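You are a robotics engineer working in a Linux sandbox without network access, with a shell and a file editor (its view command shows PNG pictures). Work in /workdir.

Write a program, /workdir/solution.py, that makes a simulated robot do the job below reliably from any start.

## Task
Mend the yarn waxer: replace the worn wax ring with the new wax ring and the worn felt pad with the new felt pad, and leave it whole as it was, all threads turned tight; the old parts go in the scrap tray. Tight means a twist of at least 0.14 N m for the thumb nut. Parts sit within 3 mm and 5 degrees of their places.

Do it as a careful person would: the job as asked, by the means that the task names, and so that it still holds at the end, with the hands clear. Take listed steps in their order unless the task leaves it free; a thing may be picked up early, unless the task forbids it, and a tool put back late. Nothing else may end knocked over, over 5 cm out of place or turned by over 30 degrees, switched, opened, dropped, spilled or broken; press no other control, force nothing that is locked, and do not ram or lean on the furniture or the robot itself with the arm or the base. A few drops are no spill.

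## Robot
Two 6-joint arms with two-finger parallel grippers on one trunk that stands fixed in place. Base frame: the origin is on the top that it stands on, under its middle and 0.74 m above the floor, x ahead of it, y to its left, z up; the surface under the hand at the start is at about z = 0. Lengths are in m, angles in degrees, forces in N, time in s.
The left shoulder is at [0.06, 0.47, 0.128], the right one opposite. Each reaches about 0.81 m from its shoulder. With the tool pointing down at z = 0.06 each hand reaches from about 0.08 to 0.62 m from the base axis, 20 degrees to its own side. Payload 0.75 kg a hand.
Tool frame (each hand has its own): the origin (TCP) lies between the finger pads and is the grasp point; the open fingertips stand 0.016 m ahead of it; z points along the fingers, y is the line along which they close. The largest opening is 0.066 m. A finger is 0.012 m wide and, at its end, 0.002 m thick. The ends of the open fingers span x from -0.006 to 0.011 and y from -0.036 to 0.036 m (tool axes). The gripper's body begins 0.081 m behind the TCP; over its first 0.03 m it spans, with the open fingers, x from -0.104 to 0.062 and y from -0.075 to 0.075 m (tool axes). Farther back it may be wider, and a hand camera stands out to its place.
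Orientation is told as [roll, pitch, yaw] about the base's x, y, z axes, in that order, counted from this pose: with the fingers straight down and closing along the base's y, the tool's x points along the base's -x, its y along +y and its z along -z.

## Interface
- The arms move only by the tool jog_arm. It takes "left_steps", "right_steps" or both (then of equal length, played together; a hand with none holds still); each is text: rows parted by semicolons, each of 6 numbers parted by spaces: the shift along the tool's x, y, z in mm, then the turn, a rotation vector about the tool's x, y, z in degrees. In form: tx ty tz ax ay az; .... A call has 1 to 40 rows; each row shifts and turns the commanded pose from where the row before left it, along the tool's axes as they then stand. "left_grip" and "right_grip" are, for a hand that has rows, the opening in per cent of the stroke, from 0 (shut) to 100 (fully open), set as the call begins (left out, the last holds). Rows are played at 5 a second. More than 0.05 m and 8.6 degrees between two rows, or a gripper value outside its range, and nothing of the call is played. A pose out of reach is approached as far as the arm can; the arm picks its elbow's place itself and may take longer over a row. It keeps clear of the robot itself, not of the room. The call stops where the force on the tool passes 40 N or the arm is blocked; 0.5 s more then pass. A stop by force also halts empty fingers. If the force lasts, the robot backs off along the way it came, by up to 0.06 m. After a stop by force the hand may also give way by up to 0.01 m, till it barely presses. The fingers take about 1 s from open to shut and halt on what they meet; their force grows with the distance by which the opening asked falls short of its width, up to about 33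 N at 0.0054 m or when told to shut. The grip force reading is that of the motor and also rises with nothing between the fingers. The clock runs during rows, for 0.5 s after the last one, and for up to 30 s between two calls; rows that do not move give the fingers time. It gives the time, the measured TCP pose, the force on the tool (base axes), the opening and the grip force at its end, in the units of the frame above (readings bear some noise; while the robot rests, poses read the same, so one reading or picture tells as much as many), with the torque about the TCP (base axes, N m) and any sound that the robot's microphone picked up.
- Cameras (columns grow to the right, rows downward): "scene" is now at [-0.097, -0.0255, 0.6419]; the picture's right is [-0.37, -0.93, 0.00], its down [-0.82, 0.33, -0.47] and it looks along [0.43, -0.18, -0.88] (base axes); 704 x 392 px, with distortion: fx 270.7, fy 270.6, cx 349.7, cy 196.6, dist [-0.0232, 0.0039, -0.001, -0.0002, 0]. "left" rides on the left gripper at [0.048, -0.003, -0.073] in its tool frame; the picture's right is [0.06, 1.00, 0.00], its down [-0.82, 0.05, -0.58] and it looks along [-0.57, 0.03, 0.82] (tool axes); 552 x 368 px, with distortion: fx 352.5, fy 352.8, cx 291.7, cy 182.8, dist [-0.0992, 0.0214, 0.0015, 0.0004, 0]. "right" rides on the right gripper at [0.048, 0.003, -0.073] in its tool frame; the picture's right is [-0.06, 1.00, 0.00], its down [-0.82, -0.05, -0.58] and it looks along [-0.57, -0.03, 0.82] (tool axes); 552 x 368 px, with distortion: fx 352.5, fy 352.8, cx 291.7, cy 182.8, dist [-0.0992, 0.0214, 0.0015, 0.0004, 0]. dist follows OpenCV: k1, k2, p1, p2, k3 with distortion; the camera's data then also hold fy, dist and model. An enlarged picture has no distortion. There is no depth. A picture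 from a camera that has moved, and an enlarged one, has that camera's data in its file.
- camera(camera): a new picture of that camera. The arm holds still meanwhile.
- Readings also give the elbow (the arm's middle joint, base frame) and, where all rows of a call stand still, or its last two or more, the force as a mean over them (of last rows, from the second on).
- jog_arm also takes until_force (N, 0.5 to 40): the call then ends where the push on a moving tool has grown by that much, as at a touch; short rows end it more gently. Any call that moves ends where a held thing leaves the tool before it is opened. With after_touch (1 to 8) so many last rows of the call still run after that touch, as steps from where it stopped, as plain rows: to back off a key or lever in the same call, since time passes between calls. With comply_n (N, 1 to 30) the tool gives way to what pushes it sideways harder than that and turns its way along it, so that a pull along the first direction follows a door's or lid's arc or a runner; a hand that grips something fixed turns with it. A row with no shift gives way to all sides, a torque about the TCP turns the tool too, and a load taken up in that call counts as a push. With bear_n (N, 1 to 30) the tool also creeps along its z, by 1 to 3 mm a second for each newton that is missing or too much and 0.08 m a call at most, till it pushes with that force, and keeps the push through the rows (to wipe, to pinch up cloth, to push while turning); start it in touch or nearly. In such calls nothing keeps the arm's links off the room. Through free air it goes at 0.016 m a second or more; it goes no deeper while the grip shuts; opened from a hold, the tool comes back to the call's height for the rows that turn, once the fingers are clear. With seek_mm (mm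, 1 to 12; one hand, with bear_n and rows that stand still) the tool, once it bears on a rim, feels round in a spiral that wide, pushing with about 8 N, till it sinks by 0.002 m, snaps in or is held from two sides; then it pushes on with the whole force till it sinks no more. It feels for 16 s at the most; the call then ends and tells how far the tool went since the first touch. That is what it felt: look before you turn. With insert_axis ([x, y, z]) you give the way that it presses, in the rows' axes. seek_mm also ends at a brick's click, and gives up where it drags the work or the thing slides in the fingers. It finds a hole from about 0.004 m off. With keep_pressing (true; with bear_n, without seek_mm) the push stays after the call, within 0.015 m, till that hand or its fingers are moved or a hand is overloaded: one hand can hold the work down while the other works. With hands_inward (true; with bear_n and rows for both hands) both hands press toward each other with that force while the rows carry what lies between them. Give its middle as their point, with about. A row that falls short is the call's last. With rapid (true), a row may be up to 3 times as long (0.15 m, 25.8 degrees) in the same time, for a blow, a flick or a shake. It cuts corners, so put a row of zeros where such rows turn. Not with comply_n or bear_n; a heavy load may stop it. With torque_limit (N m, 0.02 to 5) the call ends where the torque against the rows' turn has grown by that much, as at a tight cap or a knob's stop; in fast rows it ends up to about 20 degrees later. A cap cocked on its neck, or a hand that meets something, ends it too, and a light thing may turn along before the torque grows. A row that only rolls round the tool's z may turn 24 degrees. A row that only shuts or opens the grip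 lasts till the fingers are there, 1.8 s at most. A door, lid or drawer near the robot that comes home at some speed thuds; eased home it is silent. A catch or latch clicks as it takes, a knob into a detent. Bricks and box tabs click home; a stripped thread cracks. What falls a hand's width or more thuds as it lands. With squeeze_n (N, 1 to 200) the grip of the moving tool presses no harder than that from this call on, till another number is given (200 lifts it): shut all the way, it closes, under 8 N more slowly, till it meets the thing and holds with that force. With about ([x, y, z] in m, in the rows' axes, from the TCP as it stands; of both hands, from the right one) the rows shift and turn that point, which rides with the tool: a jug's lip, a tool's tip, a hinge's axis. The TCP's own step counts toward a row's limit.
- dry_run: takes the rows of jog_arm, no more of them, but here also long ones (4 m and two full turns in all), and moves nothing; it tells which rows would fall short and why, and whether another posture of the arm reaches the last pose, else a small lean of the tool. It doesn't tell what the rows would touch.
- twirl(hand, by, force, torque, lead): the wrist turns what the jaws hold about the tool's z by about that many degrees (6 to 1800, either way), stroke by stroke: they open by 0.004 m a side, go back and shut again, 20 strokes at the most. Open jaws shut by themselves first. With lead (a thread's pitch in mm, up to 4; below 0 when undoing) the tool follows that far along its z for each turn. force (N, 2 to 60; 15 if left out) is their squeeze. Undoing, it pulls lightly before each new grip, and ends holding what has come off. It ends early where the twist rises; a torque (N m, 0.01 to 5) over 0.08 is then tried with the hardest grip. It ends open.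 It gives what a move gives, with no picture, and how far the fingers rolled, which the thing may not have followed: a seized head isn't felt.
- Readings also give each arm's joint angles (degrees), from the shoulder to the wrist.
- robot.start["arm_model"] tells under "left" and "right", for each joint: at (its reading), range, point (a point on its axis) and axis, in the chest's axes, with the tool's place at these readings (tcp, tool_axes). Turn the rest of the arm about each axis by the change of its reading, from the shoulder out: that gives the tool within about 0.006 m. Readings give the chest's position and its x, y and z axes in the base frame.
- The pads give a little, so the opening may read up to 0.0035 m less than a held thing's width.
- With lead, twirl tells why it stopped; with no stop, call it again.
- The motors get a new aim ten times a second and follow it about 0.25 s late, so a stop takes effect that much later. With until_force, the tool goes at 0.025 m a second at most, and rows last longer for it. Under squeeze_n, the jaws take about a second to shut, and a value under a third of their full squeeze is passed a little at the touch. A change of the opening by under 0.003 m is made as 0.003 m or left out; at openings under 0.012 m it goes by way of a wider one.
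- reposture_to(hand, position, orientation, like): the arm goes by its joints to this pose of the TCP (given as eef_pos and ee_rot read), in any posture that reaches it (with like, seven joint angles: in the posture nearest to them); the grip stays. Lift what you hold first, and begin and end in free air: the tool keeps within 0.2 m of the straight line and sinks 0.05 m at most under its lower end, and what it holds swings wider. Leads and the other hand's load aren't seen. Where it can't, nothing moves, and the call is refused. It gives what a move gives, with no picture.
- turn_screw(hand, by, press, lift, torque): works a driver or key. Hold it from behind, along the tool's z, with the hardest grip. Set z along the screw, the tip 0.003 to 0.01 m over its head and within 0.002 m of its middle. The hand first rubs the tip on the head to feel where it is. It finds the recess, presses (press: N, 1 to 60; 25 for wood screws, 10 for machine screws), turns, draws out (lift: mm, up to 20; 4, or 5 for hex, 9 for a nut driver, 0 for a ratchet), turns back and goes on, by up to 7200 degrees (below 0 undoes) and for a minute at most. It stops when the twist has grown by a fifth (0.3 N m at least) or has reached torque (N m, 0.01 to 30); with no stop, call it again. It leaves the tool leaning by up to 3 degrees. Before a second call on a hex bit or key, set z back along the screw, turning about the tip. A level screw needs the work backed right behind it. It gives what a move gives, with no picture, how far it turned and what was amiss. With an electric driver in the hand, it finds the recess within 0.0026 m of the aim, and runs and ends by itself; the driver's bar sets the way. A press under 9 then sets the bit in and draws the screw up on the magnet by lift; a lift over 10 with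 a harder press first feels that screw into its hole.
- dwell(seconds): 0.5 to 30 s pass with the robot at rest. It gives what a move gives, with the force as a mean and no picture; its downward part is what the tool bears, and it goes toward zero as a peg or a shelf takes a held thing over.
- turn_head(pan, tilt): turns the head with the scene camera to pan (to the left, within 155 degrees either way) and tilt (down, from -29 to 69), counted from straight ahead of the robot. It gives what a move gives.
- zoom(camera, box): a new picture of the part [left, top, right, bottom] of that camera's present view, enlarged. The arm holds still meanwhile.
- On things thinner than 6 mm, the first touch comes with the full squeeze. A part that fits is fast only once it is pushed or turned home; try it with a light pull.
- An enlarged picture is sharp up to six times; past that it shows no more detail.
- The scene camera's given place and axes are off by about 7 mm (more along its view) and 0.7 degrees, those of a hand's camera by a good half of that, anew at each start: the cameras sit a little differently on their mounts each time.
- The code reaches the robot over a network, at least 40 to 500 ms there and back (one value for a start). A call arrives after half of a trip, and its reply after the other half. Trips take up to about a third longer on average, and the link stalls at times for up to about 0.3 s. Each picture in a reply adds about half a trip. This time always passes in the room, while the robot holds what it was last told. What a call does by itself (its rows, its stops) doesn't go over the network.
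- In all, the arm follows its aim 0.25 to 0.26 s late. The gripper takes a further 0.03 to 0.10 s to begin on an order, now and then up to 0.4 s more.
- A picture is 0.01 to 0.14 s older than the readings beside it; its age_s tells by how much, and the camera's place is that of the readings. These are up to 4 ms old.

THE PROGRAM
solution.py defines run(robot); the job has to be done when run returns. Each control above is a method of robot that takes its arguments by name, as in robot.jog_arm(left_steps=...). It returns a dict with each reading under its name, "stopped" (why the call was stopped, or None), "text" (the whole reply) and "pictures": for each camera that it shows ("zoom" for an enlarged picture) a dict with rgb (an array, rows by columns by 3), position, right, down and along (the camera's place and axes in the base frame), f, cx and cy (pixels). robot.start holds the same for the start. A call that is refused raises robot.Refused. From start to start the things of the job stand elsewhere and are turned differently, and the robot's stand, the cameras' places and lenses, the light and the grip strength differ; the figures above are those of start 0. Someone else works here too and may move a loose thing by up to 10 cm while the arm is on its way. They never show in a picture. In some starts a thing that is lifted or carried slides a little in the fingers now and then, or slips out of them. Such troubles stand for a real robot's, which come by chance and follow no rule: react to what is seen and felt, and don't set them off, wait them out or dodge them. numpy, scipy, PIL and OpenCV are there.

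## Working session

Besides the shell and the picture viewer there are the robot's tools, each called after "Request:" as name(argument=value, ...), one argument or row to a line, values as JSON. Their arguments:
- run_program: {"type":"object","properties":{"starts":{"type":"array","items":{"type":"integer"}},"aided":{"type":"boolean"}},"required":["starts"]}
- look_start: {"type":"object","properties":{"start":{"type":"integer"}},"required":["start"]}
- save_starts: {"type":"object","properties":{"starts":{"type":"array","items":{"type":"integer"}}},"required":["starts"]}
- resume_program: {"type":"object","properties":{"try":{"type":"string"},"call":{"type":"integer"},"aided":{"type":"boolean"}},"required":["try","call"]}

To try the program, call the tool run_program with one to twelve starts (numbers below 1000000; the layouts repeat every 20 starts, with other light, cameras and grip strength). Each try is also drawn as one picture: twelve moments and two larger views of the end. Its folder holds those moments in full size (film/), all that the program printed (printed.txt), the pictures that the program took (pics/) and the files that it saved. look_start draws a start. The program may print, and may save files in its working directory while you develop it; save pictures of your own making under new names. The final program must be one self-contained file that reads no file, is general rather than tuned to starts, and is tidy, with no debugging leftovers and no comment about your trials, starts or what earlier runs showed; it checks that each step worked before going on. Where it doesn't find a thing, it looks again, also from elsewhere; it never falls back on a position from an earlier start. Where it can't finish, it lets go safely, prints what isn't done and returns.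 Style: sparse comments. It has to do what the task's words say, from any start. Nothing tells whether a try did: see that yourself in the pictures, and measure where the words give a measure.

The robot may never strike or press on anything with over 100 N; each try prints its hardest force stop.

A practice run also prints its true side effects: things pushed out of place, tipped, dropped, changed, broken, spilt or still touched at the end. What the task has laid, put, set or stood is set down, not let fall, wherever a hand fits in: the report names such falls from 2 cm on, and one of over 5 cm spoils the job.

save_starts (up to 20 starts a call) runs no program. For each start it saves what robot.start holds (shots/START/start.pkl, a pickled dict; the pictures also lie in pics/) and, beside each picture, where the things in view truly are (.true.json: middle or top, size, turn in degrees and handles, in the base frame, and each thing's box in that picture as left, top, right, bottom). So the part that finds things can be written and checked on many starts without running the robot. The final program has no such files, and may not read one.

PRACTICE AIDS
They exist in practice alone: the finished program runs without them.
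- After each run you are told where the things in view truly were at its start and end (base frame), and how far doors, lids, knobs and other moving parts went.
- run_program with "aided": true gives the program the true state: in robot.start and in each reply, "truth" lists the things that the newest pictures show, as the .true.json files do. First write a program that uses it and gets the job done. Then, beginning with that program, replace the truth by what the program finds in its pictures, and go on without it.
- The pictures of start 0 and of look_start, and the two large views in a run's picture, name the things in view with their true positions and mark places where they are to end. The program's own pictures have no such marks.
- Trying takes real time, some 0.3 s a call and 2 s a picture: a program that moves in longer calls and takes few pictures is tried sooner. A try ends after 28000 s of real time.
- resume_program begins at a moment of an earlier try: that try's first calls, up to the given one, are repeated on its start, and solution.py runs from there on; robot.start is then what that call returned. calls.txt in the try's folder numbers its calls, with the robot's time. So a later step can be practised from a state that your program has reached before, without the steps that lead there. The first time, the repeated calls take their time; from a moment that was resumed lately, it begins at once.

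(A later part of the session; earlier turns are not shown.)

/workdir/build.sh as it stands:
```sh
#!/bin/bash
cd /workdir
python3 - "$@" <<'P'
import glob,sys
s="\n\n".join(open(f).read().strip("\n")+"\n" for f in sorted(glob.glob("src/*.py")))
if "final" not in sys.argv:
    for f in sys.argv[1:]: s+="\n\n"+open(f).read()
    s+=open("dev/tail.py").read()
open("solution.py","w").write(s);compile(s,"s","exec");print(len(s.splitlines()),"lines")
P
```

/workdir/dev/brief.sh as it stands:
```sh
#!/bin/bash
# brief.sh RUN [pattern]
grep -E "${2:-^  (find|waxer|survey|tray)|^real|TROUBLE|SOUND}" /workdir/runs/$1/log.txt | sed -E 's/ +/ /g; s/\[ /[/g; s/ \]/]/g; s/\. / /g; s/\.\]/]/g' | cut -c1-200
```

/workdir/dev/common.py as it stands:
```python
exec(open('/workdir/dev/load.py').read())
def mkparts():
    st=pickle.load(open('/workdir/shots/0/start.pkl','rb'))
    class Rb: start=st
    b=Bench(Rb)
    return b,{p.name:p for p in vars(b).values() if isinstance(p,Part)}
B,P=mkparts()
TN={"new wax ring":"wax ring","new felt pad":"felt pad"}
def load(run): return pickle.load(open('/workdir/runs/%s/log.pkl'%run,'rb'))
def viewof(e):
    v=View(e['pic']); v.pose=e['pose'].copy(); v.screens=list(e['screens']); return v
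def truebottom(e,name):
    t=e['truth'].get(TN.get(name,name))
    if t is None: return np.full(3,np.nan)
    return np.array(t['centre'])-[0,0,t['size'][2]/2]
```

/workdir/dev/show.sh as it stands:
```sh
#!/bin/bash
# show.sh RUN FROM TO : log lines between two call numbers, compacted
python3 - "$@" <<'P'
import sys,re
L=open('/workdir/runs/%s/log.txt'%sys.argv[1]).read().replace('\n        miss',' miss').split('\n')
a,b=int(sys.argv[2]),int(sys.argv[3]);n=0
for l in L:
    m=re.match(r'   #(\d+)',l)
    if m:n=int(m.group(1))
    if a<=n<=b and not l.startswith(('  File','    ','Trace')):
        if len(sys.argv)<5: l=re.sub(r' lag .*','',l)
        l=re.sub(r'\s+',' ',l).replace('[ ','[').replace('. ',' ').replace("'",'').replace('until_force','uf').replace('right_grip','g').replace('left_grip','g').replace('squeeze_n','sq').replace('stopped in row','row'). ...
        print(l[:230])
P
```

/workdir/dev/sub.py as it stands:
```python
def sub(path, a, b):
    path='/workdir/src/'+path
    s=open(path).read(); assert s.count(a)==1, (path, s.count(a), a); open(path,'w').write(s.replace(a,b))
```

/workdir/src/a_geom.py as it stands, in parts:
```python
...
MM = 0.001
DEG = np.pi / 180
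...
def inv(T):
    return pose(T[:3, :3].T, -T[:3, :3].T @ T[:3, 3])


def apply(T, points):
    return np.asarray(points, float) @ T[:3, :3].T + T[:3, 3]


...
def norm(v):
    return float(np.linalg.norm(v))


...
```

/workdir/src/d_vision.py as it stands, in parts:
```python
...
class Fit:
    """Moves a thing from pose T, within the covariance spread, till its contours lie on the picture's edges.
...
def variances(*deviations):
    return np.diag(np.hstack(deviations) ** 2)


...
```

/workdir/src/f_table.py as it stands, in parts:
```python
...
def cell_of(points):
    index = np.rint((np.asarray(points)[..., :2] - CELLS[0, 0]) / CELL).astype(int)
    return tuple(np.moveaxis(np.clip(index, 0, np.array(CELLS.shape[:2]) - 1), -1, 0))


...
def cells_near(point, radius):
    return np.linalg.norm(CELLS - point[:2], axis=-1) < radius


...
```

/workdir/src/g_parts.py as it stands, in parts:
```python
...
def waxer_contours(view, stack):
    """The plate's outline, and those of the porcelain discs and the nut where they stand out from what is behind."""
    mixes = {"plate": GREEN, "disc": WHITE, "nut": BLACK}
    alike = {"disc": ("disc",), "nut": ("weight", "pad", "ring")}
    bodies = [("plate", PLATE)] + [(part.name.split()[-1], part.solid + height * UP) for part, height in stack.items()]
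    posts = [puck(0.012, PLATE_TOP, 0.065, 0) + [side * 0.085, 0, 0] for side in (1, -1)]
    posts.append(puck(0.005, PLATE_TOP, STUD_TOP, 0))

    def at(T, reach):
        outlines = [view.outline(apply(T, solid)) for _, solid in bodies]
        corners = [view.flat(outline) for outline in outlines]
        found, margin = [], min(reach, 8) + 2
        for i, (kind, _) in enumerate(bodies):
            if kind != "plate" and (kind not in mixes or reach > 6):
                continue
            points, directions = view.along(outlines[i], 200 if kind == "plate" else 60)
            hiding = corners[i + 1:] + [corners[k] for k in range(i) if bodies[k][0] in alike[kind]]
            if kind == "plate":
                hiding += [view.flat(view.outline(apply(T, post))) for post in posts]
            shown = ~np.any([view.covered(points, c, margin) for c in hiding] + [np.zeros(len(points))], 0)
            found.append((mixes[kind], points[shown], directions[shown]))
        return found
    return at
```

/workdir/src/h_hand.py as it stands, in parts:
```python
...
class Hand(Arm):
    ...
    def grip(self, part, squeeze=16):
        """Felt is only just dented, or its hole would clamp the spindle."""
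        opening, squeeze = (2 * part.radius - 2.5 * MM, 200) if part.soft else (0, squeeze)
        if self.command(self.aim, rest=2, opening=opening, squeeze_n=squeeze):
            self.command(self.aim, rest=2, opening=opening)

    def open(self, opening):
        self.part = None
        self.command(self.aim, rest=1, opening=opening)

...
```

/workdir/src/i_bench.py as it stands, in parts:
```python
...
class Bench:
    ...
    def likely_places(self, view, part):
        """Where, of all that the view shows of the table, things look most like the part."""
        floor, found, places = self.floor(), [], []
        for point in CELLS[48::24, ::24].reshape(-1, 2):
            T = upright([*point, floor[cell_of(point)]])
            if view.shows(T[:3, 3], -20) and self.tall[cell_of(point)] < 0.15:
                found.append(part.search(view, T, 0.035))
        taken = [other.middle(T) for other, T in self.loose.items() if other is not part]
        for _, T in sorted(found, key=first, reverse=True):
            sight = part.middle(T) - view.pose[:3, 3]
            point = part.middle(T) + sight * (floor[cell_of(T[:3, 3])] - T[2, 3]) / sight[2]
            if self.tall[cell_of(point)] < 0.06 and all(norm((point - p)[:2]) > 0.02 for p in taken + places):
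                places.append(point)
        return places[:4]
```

View /workdir/pics/m.png

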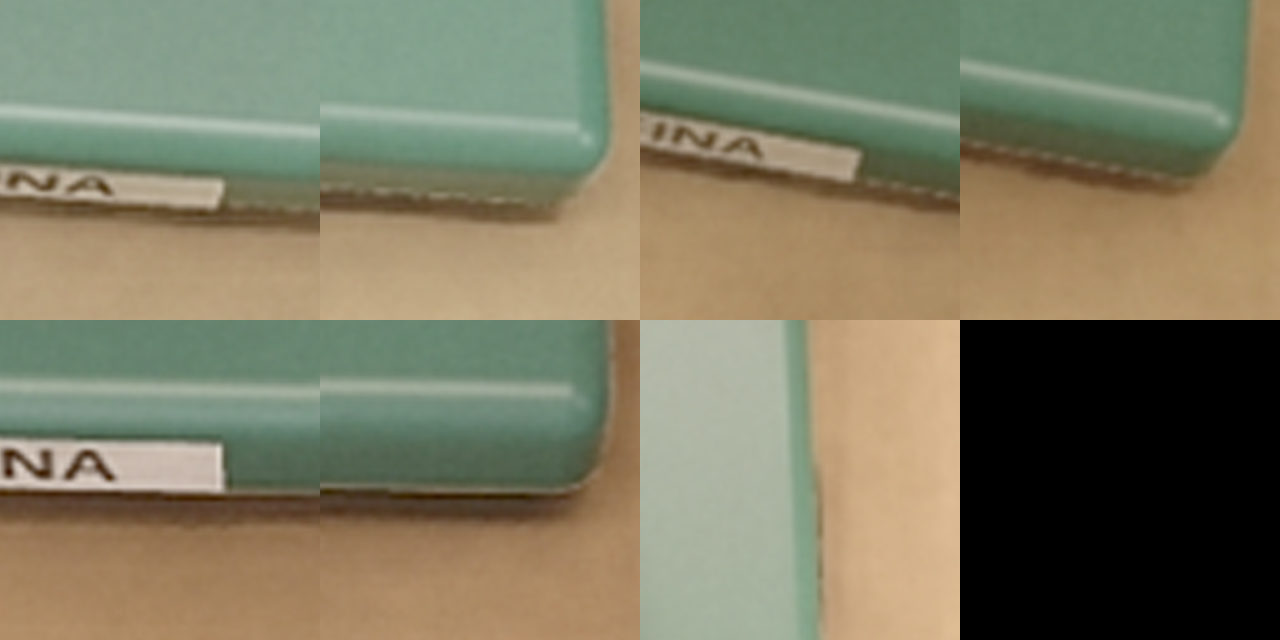

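```bash
cd /workdir && python3 - <<'E'
exec(open('/workdir/dev/sub.py').read())
sub('g_parts.py','''    """The plate's outline, and those of the porcelain discs and the nut where they stand out from what is behind."""
''','''    """The plate's outline, and those of the porcelain discs and the nut where they stand out from what is behind.

    The plate's near sides mirror the table, so they serve for a rough fit only.
    """
''')
sub('g_parts.py','''            found.append((mixes[kind], points[shown], directions[shown]))
''','''            shown &= (apply(inv(T), points)[:, 2] > 11 * MM) | (reach > 10)
            found.append((mixes[kind], points[shown], directions[shown]))
''')
sub('i_bench.py','''            if self.tall[cell_of(point)] < 0.06 and all(norm((point - p)[:2]) > 0.02 for p in taken + places):''',
'''            if not barred[cell_of(point)] and all(norm((point - p)[:2]) > 0.02 for p in taken + places):''')
sub('i_bench.py','''        for _, T in sorted(found, key=first, reverse=True):''','''        barred = (self.tall > 0.06) | cells_near(np.zeros(2), 0.06)
        barred |= cells_near(self.right.chain.shoulder, 0.135) | cells_near(self.left.chain.shoulder, 0.135)
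        for _, T in sorted(found, key=first, reverse=True):''')
sub('h_hand.py','(2 * part.radius - 2.5 * MM, 200)','(2 * part.radius - 3 * MM, 200)')
E
cat > /tmp/p.py <<'E'
exec(open('/workdir/dev/common.py').read())
for run in ('032_start1','031_start3','031_start13'):
  seen=set()
  for e in load(run)[::-1]:
    if e['kind']!='waxer' or e['n'] in seen or e['n']>165: continue
    seen.add(e['n']); v=viewof(e); c=waxer_contours(v,{P[n]:h for n,h in e['stack'].items()})
    F=Fit(v,e['T'],variances([8*MM]*3,[1.5*DEG]*3),c,(10,6,4,3,2,2))
    out=[]
    for f in (lambda T,r:c(T,r)[:1],lambda T,r:c(T,r)[1:]):
        G=Fit(v,F.pose,variances([8*MM]*3,[0.05*DEG]*2,2*DEG),f,(3,2,2)); out+=[G.twist[:3]*1e3,G.matches]
    print(run,e['n'],F.twist[:3]*1e3,np.degrees(F.twist[3:5]),'%.2f'%F.share,*out)
E
python3 /tmp/p.py; ./build.sh
```

```text
032_start1 164 [-0.62  0.1   0.9 ] [ 0.22 -0.36] 0.80 [ 0.24  0.01 -0.42] [99.] [-1.32  0.39  3.  ] [31.  4.]
032_start1 142 [-0.03  0.04 -0.03] [0.05 0.05] 0.95 [-0.3  -0.77  0.74] [70.] [ 0.06  0.15 -0.36] [17. 36.]
032_start1 139 [-0.01 -0.01  0.02] [-0.01 -0.01] 0.98 [-0.08 -0.36  0.21] [142.] [ 0.18  0.54 -0.99] [26. 21.]
032_start1 118 [-0.15 -0.12  0.47] [-0.23  0.24] 0.95 [-0.1  -0.38  0.17] [76.] [ 0.14  0.19 -1.4 ] [17. 15.]
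032_start1 115 [-0.01 -0.04  0.03] [-0.04  0.01] 0.99 [-0.07 -0.32  0.2 ] [139.] [ 0.16  0.56 -1.15] [27. 16.]
032_start1 20 [ 0.04  0.03 -0.05] [ 0.02 -0.08] 0.98 [-0.12 -0.57  0.31] [128.] [ 0.12  0.28 -0.42] [25. 14. 30.]
032_start1 16 [-0.69  0.12  1.01] [ 0.29 -0.45] 0.74 [ 0.2   0.01 -0.36] [99.] [-1.08  0.31  2.46] [31.  4.  0.]
032_start1 13 [-0.61 -4.05 -0.63] [-0.01 -0.47] 0.98 [-0.09 -0.46  0.33] [141.] [ 0.15  0.71 -0.75] [31. 16. 33.]
032_start1 10 [0.   0.38 0.29] [ 0.03 -0.02] 0.99 [0.01 0.34 0.25] [122.] [ 0.08 -0.46 -0.51] [29. 16. 34.]
032_start1 8 [-0.74  0.13  1.11] [ 0.34 -0.45] 0.74 [ 0.21  0.01 -0.37] [98.] [-1.13  0.31  2.6 ] [31.  4.  0.]
031_start3 16 [ 0.35 -0.13 -0.44] [0.03 0.14] 0.97 [-0.1   0.03  0.13] [109.] [ 0.94 -0.37 -1.72] [29. 16. 28.]
031_start3 13 [-0.09 -0.24  0.16] [ 0.   -0.01] 0.98 [-0.22 -0.56  0.34] [139.] [ 0.4   0.63 -0.74] [31. 15. 36.]
031_start3 10 [0.13 0.35 0.28] [-0.02 -0.1 ] 0.94 [-0.11  0.3   0.23] [42.] [ 0.06 -0.11 -0.11] [31. 15. 30.]
031_start3 8 [ 0.34 -0.13 -0.42] [0.04 0.15] 0.97 [-0.09  0.03  0.13] [109.] [ 0.82 -0.32 -1.51] [29. 16. 28.]
031_start13 16 [ 0.86 -0.04 -0.82] [0.02 0.32] 0.95 [-0.18  0.01  0.2 ] [88.] [ 1.97 -0.02 -2.58] [33. 17. 28.]
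031_start13 13 [ 0.03 -0.1   0.02] [-0.    0.01] 0.98 [-0.42 -0.68  0.56] [41.] [ 0.04  0.05 -0.04] [31. 16. 35.]
031_start13 10 [ 0.23 -0.34 -0.34] [-0.    0.03] 1.00 [-0.42  0.87  0.76] [44.] [ 0.05 -0.02 -0.03] [32. 16. 35.]
031_start13 8 [ 0.88 -0.03 -0.84] [0.04 0.3 ] 0.96 [-0.19  0.01  0.22] [89.] [ 1.84 -0.03 -2.39] [33. 16. 28.]
1593 lines
```

Request:
run_program(
  starts=[1],
  aided=true,
)

```text
start 1: the program ran to its end; ended at 1209 s after 682 calls; force stops 0; side effects: none; picture: runs/034_start1/film.png
truly, at the start (base frame, m): yarn waxer middle [0.156, -0.09, 0.054], turned -99.0 degrees; porcelain disc middle [0.156, -0.09, 0.039], turned -99.0 degrees; wax ring middle [0.133, 0.153, 0.02], turned -90.0 degrees; porcelain disc middle [0.156, -0.09, 0.064], turned -99.0 degrees; felt pad middle [0.214, 0.185, 0.017], turned -132.0 degrees; brass weight middle [0.156, -0.09, 0.086], turned -99.0 degrees; thumb nut middle [0.156, -0.09, 0.105], turned -99.0 degrees; scrap tray top [0.218, -0.33, 0.004], turned -60.0 degrees; leaflet middle [0.502, -0.116, 0.133], turned -92.0 degrees; waxer parts board middle [0.229, 0.171, 0.006], turned -101.0 degrees; scrap tray middle [0.218, -0.33, 0.011], turned -60.0 degrees
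truly, at the end (base frame, m): yarn waxer middle [0.156, -0.092, 0.054], turned -99.0 degrees; porcelain disc middle [0.156, -0.092, 0.039], turned -101.0 degrees; porcelain disc middle [0.156, -0.092, 0.064], turned -99.0 degrees; felt pad middle [0.156, -0.091, 0.073], turned -115.0 degrees; brass weight middle [0.156, -0.092, 0.086], turned -98.0 degrees; thumb nut middle [0.156, -0.092, 0.105], turned -160.0 degrees; worn wax ring middle [0.191, -0.358, 0.012], turned -124.0 degrees; worn felt pad middle [0.2, -0.315, 0.009], turned -20.0 degrees; scrap tray top [0.22, -0.333, 0.004], turned -61.0 degrees; scrap tray middle [0.22, -0.333, 0.011], turned -61.0 degrees; waxer parts board middle [0.229, 0.171, 0.006], turned -101.0 degrees; leaflet middle [0.502, -0.116, 0.133], turned -92.0 degrees
Looking again: the worn felt pad slipped out of the fingers
Looking again: the worn felt pad slipped out of the fingers
Looking again: the worn felt pad slipped out of the fingers
Looking again: the worn felt pad slipped out of the fingers
Looking again: the worn felt pad slipped out of the fingers
Looking again: the worn felt pad slipped out of the fingers
Looking again: the worn felt pad slipped out of the fingers
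```

```bash
cd /workdir && grep -n "TROUBLE\|^real" runs/034_start1/log.txt; dev/show.sh 034_start1 136 160 | cut -c1-190
```

```text
296:TROUBLE the worn felt pad slipped out of the fingers (after #150)
348:TROUBLE the worn felt pad slipped out of the fingers (after #171)
400:TROUBLE the worn felt pad slipped out of the fingers (after #192)
452:TROUBLE the worn felt pad slipped out of the fingers (after #213)
506:TROUBLE the worn felt pad slipped out of the fingers (after #235)
560:TROUBLE the worn felt pad slipped out of the fingers (after #257)
623:TROUBLE the worn felt pad slipped out of the fingers (after #284)
1501:real 739 cpu 40
 #136 camera {camera: right}
 waxer[136] True [158.9 -93 -0.2] tilt 0.07 -true [2.9 -2 ]
 #137 r [-0.3 4.4 9.6 -0.2 0.2 -0.5] {uf: 12} p [158 -91.2 97.2] F [-0.3 -2.1 -0.5] tz -0.03 w 47.5/0.1 miss [-0.9 1.4 -0.9]
 #138 r [1 -2.3 3.8 0.2 -0.4 0.1] {uf: 12} p [157.7 -91.5 93.7] F [0.7 2 2.4] tz 0.03 w 47.5/0.0 miss [-1.2 1.1 1.1]
 #139 r [0.8 -1.9 7 0.3 0.1 0.1] {uf: 12} p [158.9 -93.5 88.1] F [0 0.7 2.4] tz 0.00 w 47.5/0.1 miss [-0 -0.9 0.5]
 #140 r [0 0 0 0 0 0.] {sq: 200, g: 43.87} p [156.9 -92.9 87.4] F [-0.8 1.1 3.5] tz 0.03 w 29.3/2.0 
draw_off right (after #140)
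slide right (after #140)
 #141 r [-3.7 -1.3 -22.3 -0 -1.6 -0 ] {uf: 15} p [156.3 -94.1 95.9] F [1.6 -1.6 -0.8] tz 0.02 w 29.2/1.6 STOP the held thing left the tool miss [-2.4 -0.7 -1.3]
 #142 r [0 0 0 0 0 0.] {sq: 6, g: 0.0} p [156.4 -94.2 95.9] F [-1 -2.3 -0.9] tz 0.00 w 27.5/4.9 
 #143 r [0 0 0 0 0 0.] {sq: 200, g: 43.87} p [156.6 -94.2 95.9] F [-0.5 -1.1 -0.1] tz 0.03 w 28.4/0.0 
 #144 r [-1.5 -2.6 -4.3 -0 -1.1 0.2] {uf: 15} p [157.7 -93.4 95.9] F [1.6 3.4 0.3] tz -0.02 w 28.4/0.0 miss [-1 -0 -1.3]
 #145 r [-1.2 -0.5 -13.6 -0 -0.3 0.1] {uf: 15} p [158.7 -94.1 105.6] F [-0.4 1.3 -3 ] tz -0.01 w 28.4/0.1 miss [0 -0.7 -1.5]
 #146 r [-0.4 0.5 -11.3 -0 -0.4 -0.2] {uf: 15} p [159.6 -93.5 116.6] F [0.2 1 -3.3] tz 0.01 w 28.4/0.1 miss [1 -0.1 -0.3]
 #147 r [0.3 1.9 -10 0.3 -0.1 -0.4] {uf: 15} p [159.5 -94 126.3] F [1 2.6 -2.1] tz -0.01 w 28.4/0.0 miss [0.8 -0.6 -0.3]
 #148 r [-0.2 1.4 -10.2 -0.3 0.1 0.2] {uf: 15} p [158.3 -93.3 136.6] F [0.5 0.9 -2.6] tz -0.03 w 28.4/0.0 miss [-0.3 0.1 0.1]
 #149 camera {camera: right}
 find[149] measure_hold worn felt pad 15 score 0.11 at [160 -106.6 111.2] moved [-0 -12.8 -6.9] tilt 33 -true [4.4 -12.2 41 ]
 find[149] measure_hold worn felt pad 1 score -0.01 at [158.1 -95.1 117.8] moved [-1.9 -1.3 -0.3] tilt 1 -true [2 -3.1 48.3]
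 #150 r [0 0 0 0 0 0.] {sq: 6, g: 0.0} p [157.3 -91.8 139 ] F [0 2.1 -2 ] tz -0.01 w 0.0/11.8 
TROUBLE the worn felt pad slipped out of the fingers (after #150)
recover worn felt pad (after #150)
 #151 r [0 0 0 0 0 0.] {g: 66.57} p [157.7 -91.8 139.4] F [0.9 3.7 -0.8] tz -0.02 w 44.3/0.1 
survey (after #151)
 #152 r [0.2 0.3 -15.8 -0 0 -0 ] p [157.5 -93.1 151.9] F [0.8 0.9 -4.1] tz 0.02 w 44.3/0.0 miss [-0.2 -1.3 -3.3]
 #153 r [122.6 -353.7 -58.7 -0.3 0.1 75.7] p [297.4 -467.7 209.4] F [-3.6 -0.4 -2.6] tz -0.05 w 44.3/0.0 miss [0.4 1 -1.3]
 #154 zoom {camera: scene, box: [152, 108, 557, 286]}
 #155 zoom {camera: scene, box: [321, 189, 427, 250]}
 waxer[155] True rough [158.7 -93.4 -0 ] tilt 0.03 -true [2.7 -2.4]
 survey True [222.5 -332.5] [232.5 170 ]
look_for worn felt pad (after #155)
 find[155] find_on_spindle worn felt pad 13 score 0.74 at [158.5 -93.3 69.7] moved [-0.2 0.1 0.7] tilt 1 -true [2.5 -1.3 0.2]
scrap worn felt pad (after #155)
fetch worn felt pad (after #155)
take_hold right worn felt pad (after #155)
look_at_waxer right (after #155)
 #156 r [-37 320.9 53.2 1.4 -0.7 -75.7] {g: 100.0} p [139.1 -165.1 162.5] F [-0.4 -3.9 -1.2] tz -0.02 w 66.1/0.1 miss [-0.4 -1.2 3.2]
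 #157 camera {camera: right}
 waxer[157] True [158.7 -93.6 0.1] tilt 0.01 -true [2.7 -2.6]
 #158 r [-73.3 3.3 18.5 -1.3 1.2 0.5] {uf: 20} p [155.3 -90.8 145.2] F [-2.5 -5.4 -1.2] tz 0.01 w 66.1/0.0 miss [-3.3 2.2 0.8]
close_on right worn felt pad (after #158)
 #159 r [3.3 -5 42.1 0.3 0.3 0.4] {uf: 20, g: 72.62} p [158.8 -90.1 106.7] F [1.5 0.6 3.5] tz -0.06 w 48.1/0.3 miss [0.1 2.8 -0.5]
 #160 camera {camera: right}
 waxer[160] True [158.9 -93 0.1] tilt 0.05 -true [2.9 -2 ]
```

View /workdir/runs/034_start1/film.png

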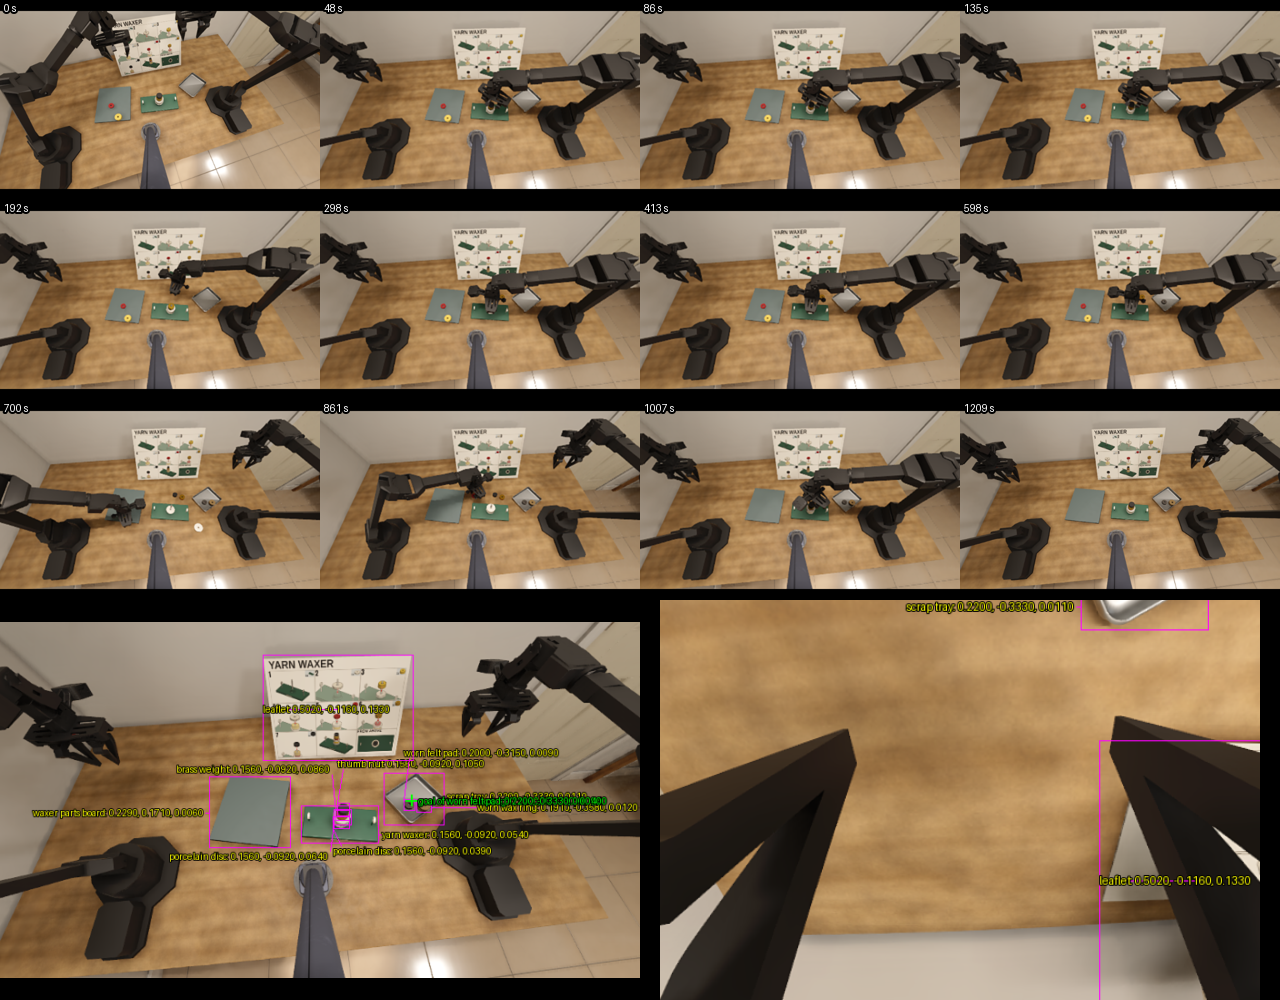

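```bash
cd /workdir && dev/brief.sh 034_start1 | sed -n '/after #284/,$p' | grep -v " 15 score\| 48 score" | sed -E 's/ at \[[^]]*\]//; s/True \[[^]]*\] tilt/T/' | awk 'NR>4'
```

```text
 find[289] identify worn felt pad 5 score 0.94 moved [-2.7 -1.3 1] tilt 0 -true [2 -1.9 0.5]
 find[292] identify worn felt pad 5 score 0.86 moved [-1.2 0.5 0.6] tilt 0 -true [0.8 -1.4 0.1]
 find[294] measure worn felt pad 1 score 0.87 moved [0.3 0.2 -0.3] tilt 1 -true [1.1 -1.2 -0.2]
 find[301] measure_hold worn felt pad 1 score 0.58 moved [1 0.3 -1.7] tilt 2 -true [2.4 -0.5 -1.3]
 find[304] measure_hold worn felt pad 1 score 0.60 moved [0 -0.2 0.2] tilt 3 -true [1.4 -0 -1.6]
 tray[304] True [215 -332.5] -true [-3 -2.5]
 find[308] measure_hold worn felt pad 1 score 0.44 moved [-0 0.3 -0.8] tilt 2 -true [3.4 -0.4 -2.9]
 tray[317] True [222.5 -332.5] -true [-0.5 -1.5]
 find[317] identify worn felt pad 5 score 0.95 moved [2 -1.4 0.1] tilt 0 -true [-1 -0.2 -0.4]
 waxer[319] T 0.07 -true [2.4 -3.2]
 waxer[322] T 0.06 -true [2.6 -2.8]
 find[332] measure_hold porcelain disc 1 score 0.77 moved [0.2 0.9 -0] tilt 0 -true [2.1 -2.3 -0.6]
 find[336] measure_hold porcelain disc 1 score 0.82 moved [0 0.1 -0.3] tilt 1 -true [1.7 -4.2 -111.4]
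 waxer[344] T 0.03 -true [2.4 -3.1]
 waxer[347] T 0.04 -true [2.8 -2.6]
 find[359] measure_hold worn wax ring 1 score 0.74 moved [0.2 0.6 0.1] tilt 2 -true [2.2 -2.5 -0.3]
 find[362] measure_hold worn wax ring 1 score 0.58 moved [0 0.1 -0.1] tilt 2 -true [0.6 -0.3 -0.5]
 tray[362] True [217.5 -347.5] -true [-5.5 -16.5]
 find[365] measure_hold worn wax ring 1 score 0.79 moved [-0 -0 0.1] tilt 1 -true [2.1 -1.8 0.2]
 tray[374] True [217.5 -332.5] -true [-2.5 0.5]
 find[374] identify worn wax ring 5 score 0.94 moved [-1.2 -0.6 -2.4] tilt 1 -true [0.7 -1.1 -2.4]
 find[378] identify new wax ring 5 score 1.20 moved [1 -2.6 -0.5] tilt 1 -true [4.3 -1.9 -0.5]
 find[380] measure new wax ring 1 score 1.13 moved [-0.1 0.1 0.8] tilt 1 -true [4.2 -1.7 0.2]
 find[386] measure_hold new wax ring 1 score 0.86 moved [0 -0.3 0.3] tilt 1 -true [3.9 -1.5 0.4]
 find[390] measure_hold new wax ring 1 score 0.79 moved [-0.1 0.1 0.3] tilt 0 -true [2.9 -3 0.5]
 find[401] identify new wax ring 5 score 1.21 moved [0.2 2.3 -0.9] tilt 1 -true [3.3 -1.9 -0.9]
 find[403] measure new wax ring 1 score 1.20 moved [-0.2 0.1 0.4] tilt 1 -true [3 -1.8 -0.5]
 find[409] measure_hold new wax ring 1 score 0.86 moved [0.1 0.1 0.2] tilt 2 -true [2.1 -1.1 -0.5]
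 find[413] measure_hold new wax ring 1 score 0.78 moved [-0 -0.2 0.6] tilt 0 -true [2.5 -2.2 -0.2]
 waxer[413] T 0.02 -true [2.9 -2.3]
 waxer[428] T 0.01 -true [2.6 -2.8]
 find[428] find_on_spindle new wax ring 21 score 0.97 moved [-0.1 -0.2 -0.5] tilt 1 -true [2.5 -2.1 -0.2]
 find[431] identify porcelain disc 5 score 1.09 moved [1.4 -0.6 -1.8] tilt 1 -true [3.6 -1.6 -2.3]
 find[433] measure porcelain disc 1 score 1.02 moved [-0.4 -0.6 0.8] tilt 0 -true [3.2 -2.2 -1.5]
 find[439] measure_hold porcelain disc 1 score 0.82 moved [0 1.1 -0] tilt 2 -true [3.6 -2.4 -0.8]
 find[443] measure_hold porcelain disc 1 score 0.77 moved [-0.1 -0 0.2] tilt 1 -true [2.2 -1.6 -0.4]
 waxer[443] T 0.03 -true [3 -2.6]
 waxer[457] T 0.02 -true [2.7 -3.1]
 find[457] find_on_spindle porcelain disc 16 score 0.93 moved [0 0.3 -0.8] tilt 0 -true [2.7 -1.8 -1.2]
 find[461] identify new felt pad 5 score 1.08 moved [0.8 -4.3 0.2] tilt 1 -true [6 -3.1 -0.3]
 find[463] measure new felt pad 1 score 1.16 moved [-0.4 -0.3 -0.5] tilt 1 -true [5.6 -3.4 -0.8]
 find[470] measure_hold new felt pad 1 score 0.80 moved [0.1 -0.3 0.3] tilt 1 -true [5.5 -3.5 -0.7]
 find[474] measure_hold new felt pad 1 score 0.82 moved [0.1 -0.1 -0.6] tilt 3 -true [3.3 -3.9 -1.6]
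 find[484] identify new felt pad 5 score 0.91 moved [-0.7 3.5 -0.9] tilt 1 -true [2.9 -1.9 -1.5]
 find[486] measure new felt pad 1 score 1.07 moved [0.2 -0.2 -0.1] tilt 2 -true [3 -2.2 -1.6]
 find[494] measure_hold new felt pad 1 score 0.76 moved [0.8 1.2 -0.8] tilt 3 -true [3.1 -0.6 -1.7]
 find[498] measure_hold new felt pad 1 score 0.81 moved [0.1 0.2 -0.3] tilt 2 -true [3.1 -0.8 -2.7]
 waxer[498] T 0.06 -true [2.9 -2.2]
 find[504] measure_hold new felt pad 1 score 0.80 moved [-0.2 -0.6 0.4] tilt 1 -true [2.6 -1.7 -2.4]
 waxer[512] T 0.03 -true [3 -2.9]
 find[512] find_on_spindle new felt pad 13 score 0.95 moved [-0.6 -0.3 0.4] tilt 1 -true [2.4 -3.2 -0]
 find[515] identify brass weight 5 score 0.93 moved [0.5 -2.3 -1] tilt 1 -true [2.5 -1.9 -1]
 find[517] measure brass weight 1 score 0.87 moved [0.1 0.3 0.3] tilt 2 -true [2.5 -1.6 -0.6]
 find[523] measure_hold brass weight 1 score 0.70 moved [0 0.1 0.8] tilt 3 -true [2.9 -2.1 0.6]
 find[527] measure_hold brass weight 1 score 0.69 moved [-0 -0.1 0.4] tilt 2 -true [2.4 -1.6 0.6]
 waxer[527] T 0.02 -true [2.9 -2.6]
 waxer[539] T 0.00 -true [3 -2.7]
 find[539] find_on_spindle brass weight 10 score 0.99 moved [-0.2 0.1 -0.5] tilt 1 -true [2.8 -2.7 -0.3]
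 find[542] identify thumb nut 5 score 0.69 moved [0.6 -3.2 3.1] tilt 0 -true [2.8 -3.3 2.6]
 find[544] measure thumb nut 1 score 0.69 moved [-0.5 0.8 -1.1] tilt 0 -true [2.4 -2.5 1.5]
 find[550] measure_hold thumb nut 1 score 0.58 moved [-0.2 0.1 -0.1] tilt 0 -true [1.5 -2.6 1.4]
 find[554] measure_hold thumb nut 1 score 0.59 moved [0.1 0.1 0.2] tilt 1 -true [2.6 -3.1 1.5]
 waxer[554] T 0.02 -true [3 -2.7]
 waxer[677] T 0.07 -true [3.3 -1.8]
 find[677] find_on_spindle thumb nut 4 score 0.72 moved [-0.5 -0.8 0.8] tilt 3 -true [2.5 -3.2 1.2]
 tray[679] True [220 -335] -true [0 -2]
 find[679] identify worn felt pad 5 score 0.97 moved [-2.5 -2.5 0.8] tilt 0 -true [0.5 -0.8 0.3]
 tray[681] True [220 -335] -true [0 -2]
 find[681] identify worn wax ring 5 score 0.71 moved [0.7 -0 -1.8] tilt 1 -true [1.3 -1.1 -1.8]
real 739 cpu 40
```

```bash
cd /workdir && ls && wc -l src/*.py && cat build.sh && cat src/a_geom.py src/b_arm.py
```

```text
build.sh
dev
layouts.txt
old
pics
runs
shots
solution.py
src
start0
  105 src/a_geom.py
  134 src/b_arm.py
   40 src/c_shapes.py
  176 src/d_vision.py
   42 src/e_calib.py
   93 src/f_table.py
   97 src/g_parts.py
  158 src/h_hand.py
  165 src/i_bench.py
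  175 src/j_handling.py
  307 src/k_job.py
 1492 total
#!/bin/bash
cd /workdir
python3 - "$@" <<'P'
import glob,sys
s="\n\n".join(open(f).read().strip("\n")+"\n" for f in sorted(glob.glob("src/*.py")))
if "final" not in sys.argv:
    for f in sys.argv[1:]: s+="\n\n"+open(f).read()
    s+=open("dev/tail.py").read()
open("solution.py","w").write(s);compile(s,"s","exec");print(len(s.splitlines()),"lines")
P
"""Mend the yarn waxer: swap its wax ring and felt pad, and put it together again."""
from functools import cached_property, lru_cache
from itertools import product
from operator import itemgetter

import cv2
import numpy as np
from scipy.spatial.transform import Rotation

MM = 0.001
DEG = np.pi / 180
UP = np.array([0.0, 0.0, 1.0])
FINGERS_DOWN = np.diag([-1.0, 1.0, -1.0])
first = itemgetter(0)


class Trouble(Exception):
    """A step did not work."""


def pose(R, t):
    T = np.eye(4)
    T[:3, :3], T[:3, 3] = R, t
    return T


def inv(T):
    return pose(T[:3, :3].T, -T[:3, :3].T @ T[:3, 3])


def apply(T, points):
    return np.asarray(points, float) @ T[:3, :3].T + T[:3, 3]


def turn(vector):
    return Rotation.from_rotvec(vector).as_matrix()


def rotvec(R):
    return Rotation.from_matrix(R).as_rotvec()


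def norm(v):
    return float(np.linalg.norm(v))


def unit(v):
    return np.asarray(v, float) / (norm(v) + 1e-12)


def skew(v):
    return np.cross(np.eye(3), v)


def nudged(T, twist):
    """T turned about its own origin by twist[3:] and shifted by twist[:3], in the outer axes."""
    return pose(turn(twist[3:]) @ T[:3, :3], T[:3, 3] + twist[:3])


def twist_to(T, goal):
    return np.r_[goal[:3, 3] - T[:3, 3], rotvec(goal[:3, :3] @ T[:3, :3].T)]


def shifted(T, shift):
    return pose(T[:3, :3], T[:3, 3] + shift)


def turned(T, point, vector):
    """T turned about a point."""
    return pose(turn(vector), point) @ shifted(T, -point)


def at_height(T, z):
    return shifted(T, (z - T[2, 3]) * UP)


def upright(position, yaw=0.0):
    return pose(turn(yaw * UP), position)


def hand_pose(position, yaw):
    return pose(turn(yaw * UP) @ FINGERS_DOWN, position)


def yaw_of(T):
    return float(np.arctan2(-T[0, 1], T[1, 1]))


def tilt_of(T):
    return float(np.arccos(min(1.0, abs(T[2, 2]))))


def swing(a, b):
    """The shortest turn that takes direction a to direction b, as a rotation vector."""
    axis = np.cross(a, b)
    return unit(axis) * np.arctan2(norm(axis), np.dot(a, b))


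def heading(yaw):
    return np.array([np.cos(yaw), np.sin(yaw), 0.0])


def wrap(angle, period=2 * np.pi):
    return (angle + period / 2) % period - period / 2

JOINTS = [0, 1, 3, 4, 5, 6]


class Kinematics:
    def __init__(self, start, side):
        model, chest = start["arm_model"][side], np.array(start["chest position"])
        self.home = np.radians(model["at"])[JOINTS]
        self.points = np.array(model["point"])[JOINTS] + chest
        self.axes = np.array([unit(model["axis"][j]) for j in JOINTS])
        R = Rotation.from_matrix(np.array(model["tool_axes"]).T).as_matrix()
        self.tool = pose(R, model["tcp"] + chest)
        self.shoulder, self.wrist = self.points[1], apply(inv(self.tool), self.points[4])
        self.span = norm(self.points[2] - self.points[1]) + norm(self.points[4] - self.points[2])

    def links(self, q):
        T, axes, points = np.eye(4), [], []
        for axis, point, R in zip(self.axes, self.points, turn(self.axes * (q - self.home)[:, None])):
            axes.append(T[:3, :3] @ axis)
            points.append(apply(T, point))
            T = T @ pose(R, point - R @ point)
        return T @ self.tool, np.array(axes), np.array(points)

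    def forward(self, q):
        """The tool's pose and its Jacobian."""
        T, axes, points = self.links(q)
        return T, np.vstack([np.cross(axes, T[:3, 3] - points).T, axes.T])

    def solve(self, goal, q):
        q = np.array(q, float)
        for _ in range(40):
            T, J = self.forward(q)
            step = np.linalg.solve(J.T @ J + 1e-6 * np.eye(6), J.T @ twist_to(T, goal))
            size = abs(step).max()
            q += step * min(1.0, 0.3 / (size + 1e-12))
            if size < 1e-6:
                break
        return q


class Arm:
    """An arm whose readings are off by joint offsets and whose joints stick within a band round their aim."""
    STROKE = 0.0661
    LEVERS = np.array([0.45, 0.45, 0.35, 0.2, 0.2, 0.02])
    BANDS = np.array([0.17, 0.62, 0.42, 0.25, 0.22, 0.2]) * DEG

    def __init__(self, robot, side, error):
        self.robot, self.side, self.error = robot, side, error
        self.chain = Kinematics(robot.start, side)
        self.note(robot.start)
        self.aim, self.strain = self.read, np.zeros(6)

    def note(self, reply):
        R = Rotation.from_euler("xyz", reply[self.side + "_ee_rot"], degrees=True).as_matrix()
        self.read = pose(R @ FINGERS_DOWN, reply[self.side + "_eef_pos"])
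        self.q = self.chain.solve(self.read, np.radians(reply[self.side + "_joint angles"])[JOINTS])
        self.width = reply[self.side + "_gripper_width"]
        self.force = np.array(reply[self.side + "_ft_force"])
        self.twist = float(np.dot(reply[self.side + "_wrist_torque"], self.read[:3, 2]))

    @property
    def pose(self):
        """Where the hand truly is."""
        return self.chain.forward(self.q + self.error[:6])[0] @ nudged(np.eye(4), self.error[6:])

    @property
    def lag(self):
        return np.clip(self.chain.solve(self.aim, self.q) - self.q, -2.5 * DEG, 2.5 * DEG)

    def joints_for(self, goal):
        return self.chain.solve(goal @ inv(nudged(np.eye(4), self.error[6:])), self.q) - self.error[:6]

    def joint_way(self, start, q):
        """How the joints run at the end of a straight way from the pose start to q."""
        T, J = self.chain.forward(q)
        return np.linalg.solve(J.T @ J + 1e-6 * np.eye(6), J.T @ twist_to(start, T))

    def bearing(self, point):
        return np.arctan2(*(point - self.chain.shoulder)[1::-1])

    def roll_at(self, T):
        return wrap(yaw_of(T) - self.bearing(apply(T, self.chain.wrist)))

    def reaches(self, T):
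        tip, wrist = apply(T, [np.zeros(3), self.chain.wrist]) - self.chain.shoulder
        roll, out = abs(self.roll_at(T)), norm(wrist[:2])
        nearest = 0.155 if roll < 30 * DEG or T[2, 3] > 0.14 else 0.19
        if min(norm(tip[:2]), out) < nearest or norm(wrist) > self.chain.span - 0.014 or roll > 150 * DEG:
            return False
        slope = np.arctan2(wrist[2], out) - np.arccos(norm(wrist) / self.chain.span)
        forearm = np.cos(slope) * unit(wrist * [1, 1, 0]) + np.sin(slope) * UP
        return forearm @ T[:3, 2] > np.cos(100 * DEG)

    def command(self, aim, step=0.03, spin=7 * DEG, rest=0, opening=None, **options):
        """Moves the commanded pose straight to aim, and returns why it stopped short, if it did."""
        twist = twist_to(self.aim, aim)
        count = int(np.clip(np.ceil(max(norm(twist[:3]) / step, norm(twist[3:]) / spin)), 1, 40 - rest))
        rows, T = [], self.aim
        for _ in range(count):
            rows.append(np.r_[twist[:3] @ T[:3, :3] / MM, twist[3:] @ T[:3, :3] / DEG] / count)
            T = nudged(T, twist / count)
        rows += [np.zeros(6)] * rest
        options[self.side + "_steps"] = "; ".join(" ".join("%.4f" % v for v in row) for row in rows)
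        if opening is not None:
            options[self.side + "_grip"] = float(np.clip(100 * opening / self.STROKE, 0, 100))
        before, lag = self.read, self.lag
        reply = self.robot.jog_arm(**options)
        self.note(reply)
        if reply["stopped"]:
            self.aim, self.strain = self.read, np.zeros(6)
        else:
            self.aim, went = aim, self.joint_way(before, self.q)
            self.strain = np.clip(self.strain + (self.lag - lag) / self.BANDS + went / (0.4 * DEG), -1, 1)
        return reply["stopped"]

    def move(self, goal, **options):
        """Heads for goal. The aim of a joint that has to set off or turn back first crosses that joint's band."""
        q = self.joints_for(goal)
        way = self.joint_way(self.read, q)
        share = np.clip(abs(way) * self.LEVERS / (2.5 * MM), 0, 1)
        lead = self.lag + share * (np.sign(way) - self.strain) * self.BANDS - 0.3 * (1 - share) * (q - self.q)
        return self.command(self.chain.forward(q + lead)[0], **options)

    def settle(self, goal, within):
        for _ in range(3):
            if norm(twist_to(self.pose, goal) * [1, 1, 1, 0.06, 0.06, 0.02]) > within:
                self.move(goal)

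    def roll(self, angle, advance=0.0, **options):
        """Turns the last joint alone, while the hand goes along its axis by advance."""
        steps = int(np.ceil(abs(angle) / (170 * DEG)))
        for _ in range(steps):
            stopped = self.command(self.aim @ upright(advance / steps * UP, angle / steps), **options)
            if stopped:
                return stopped
```

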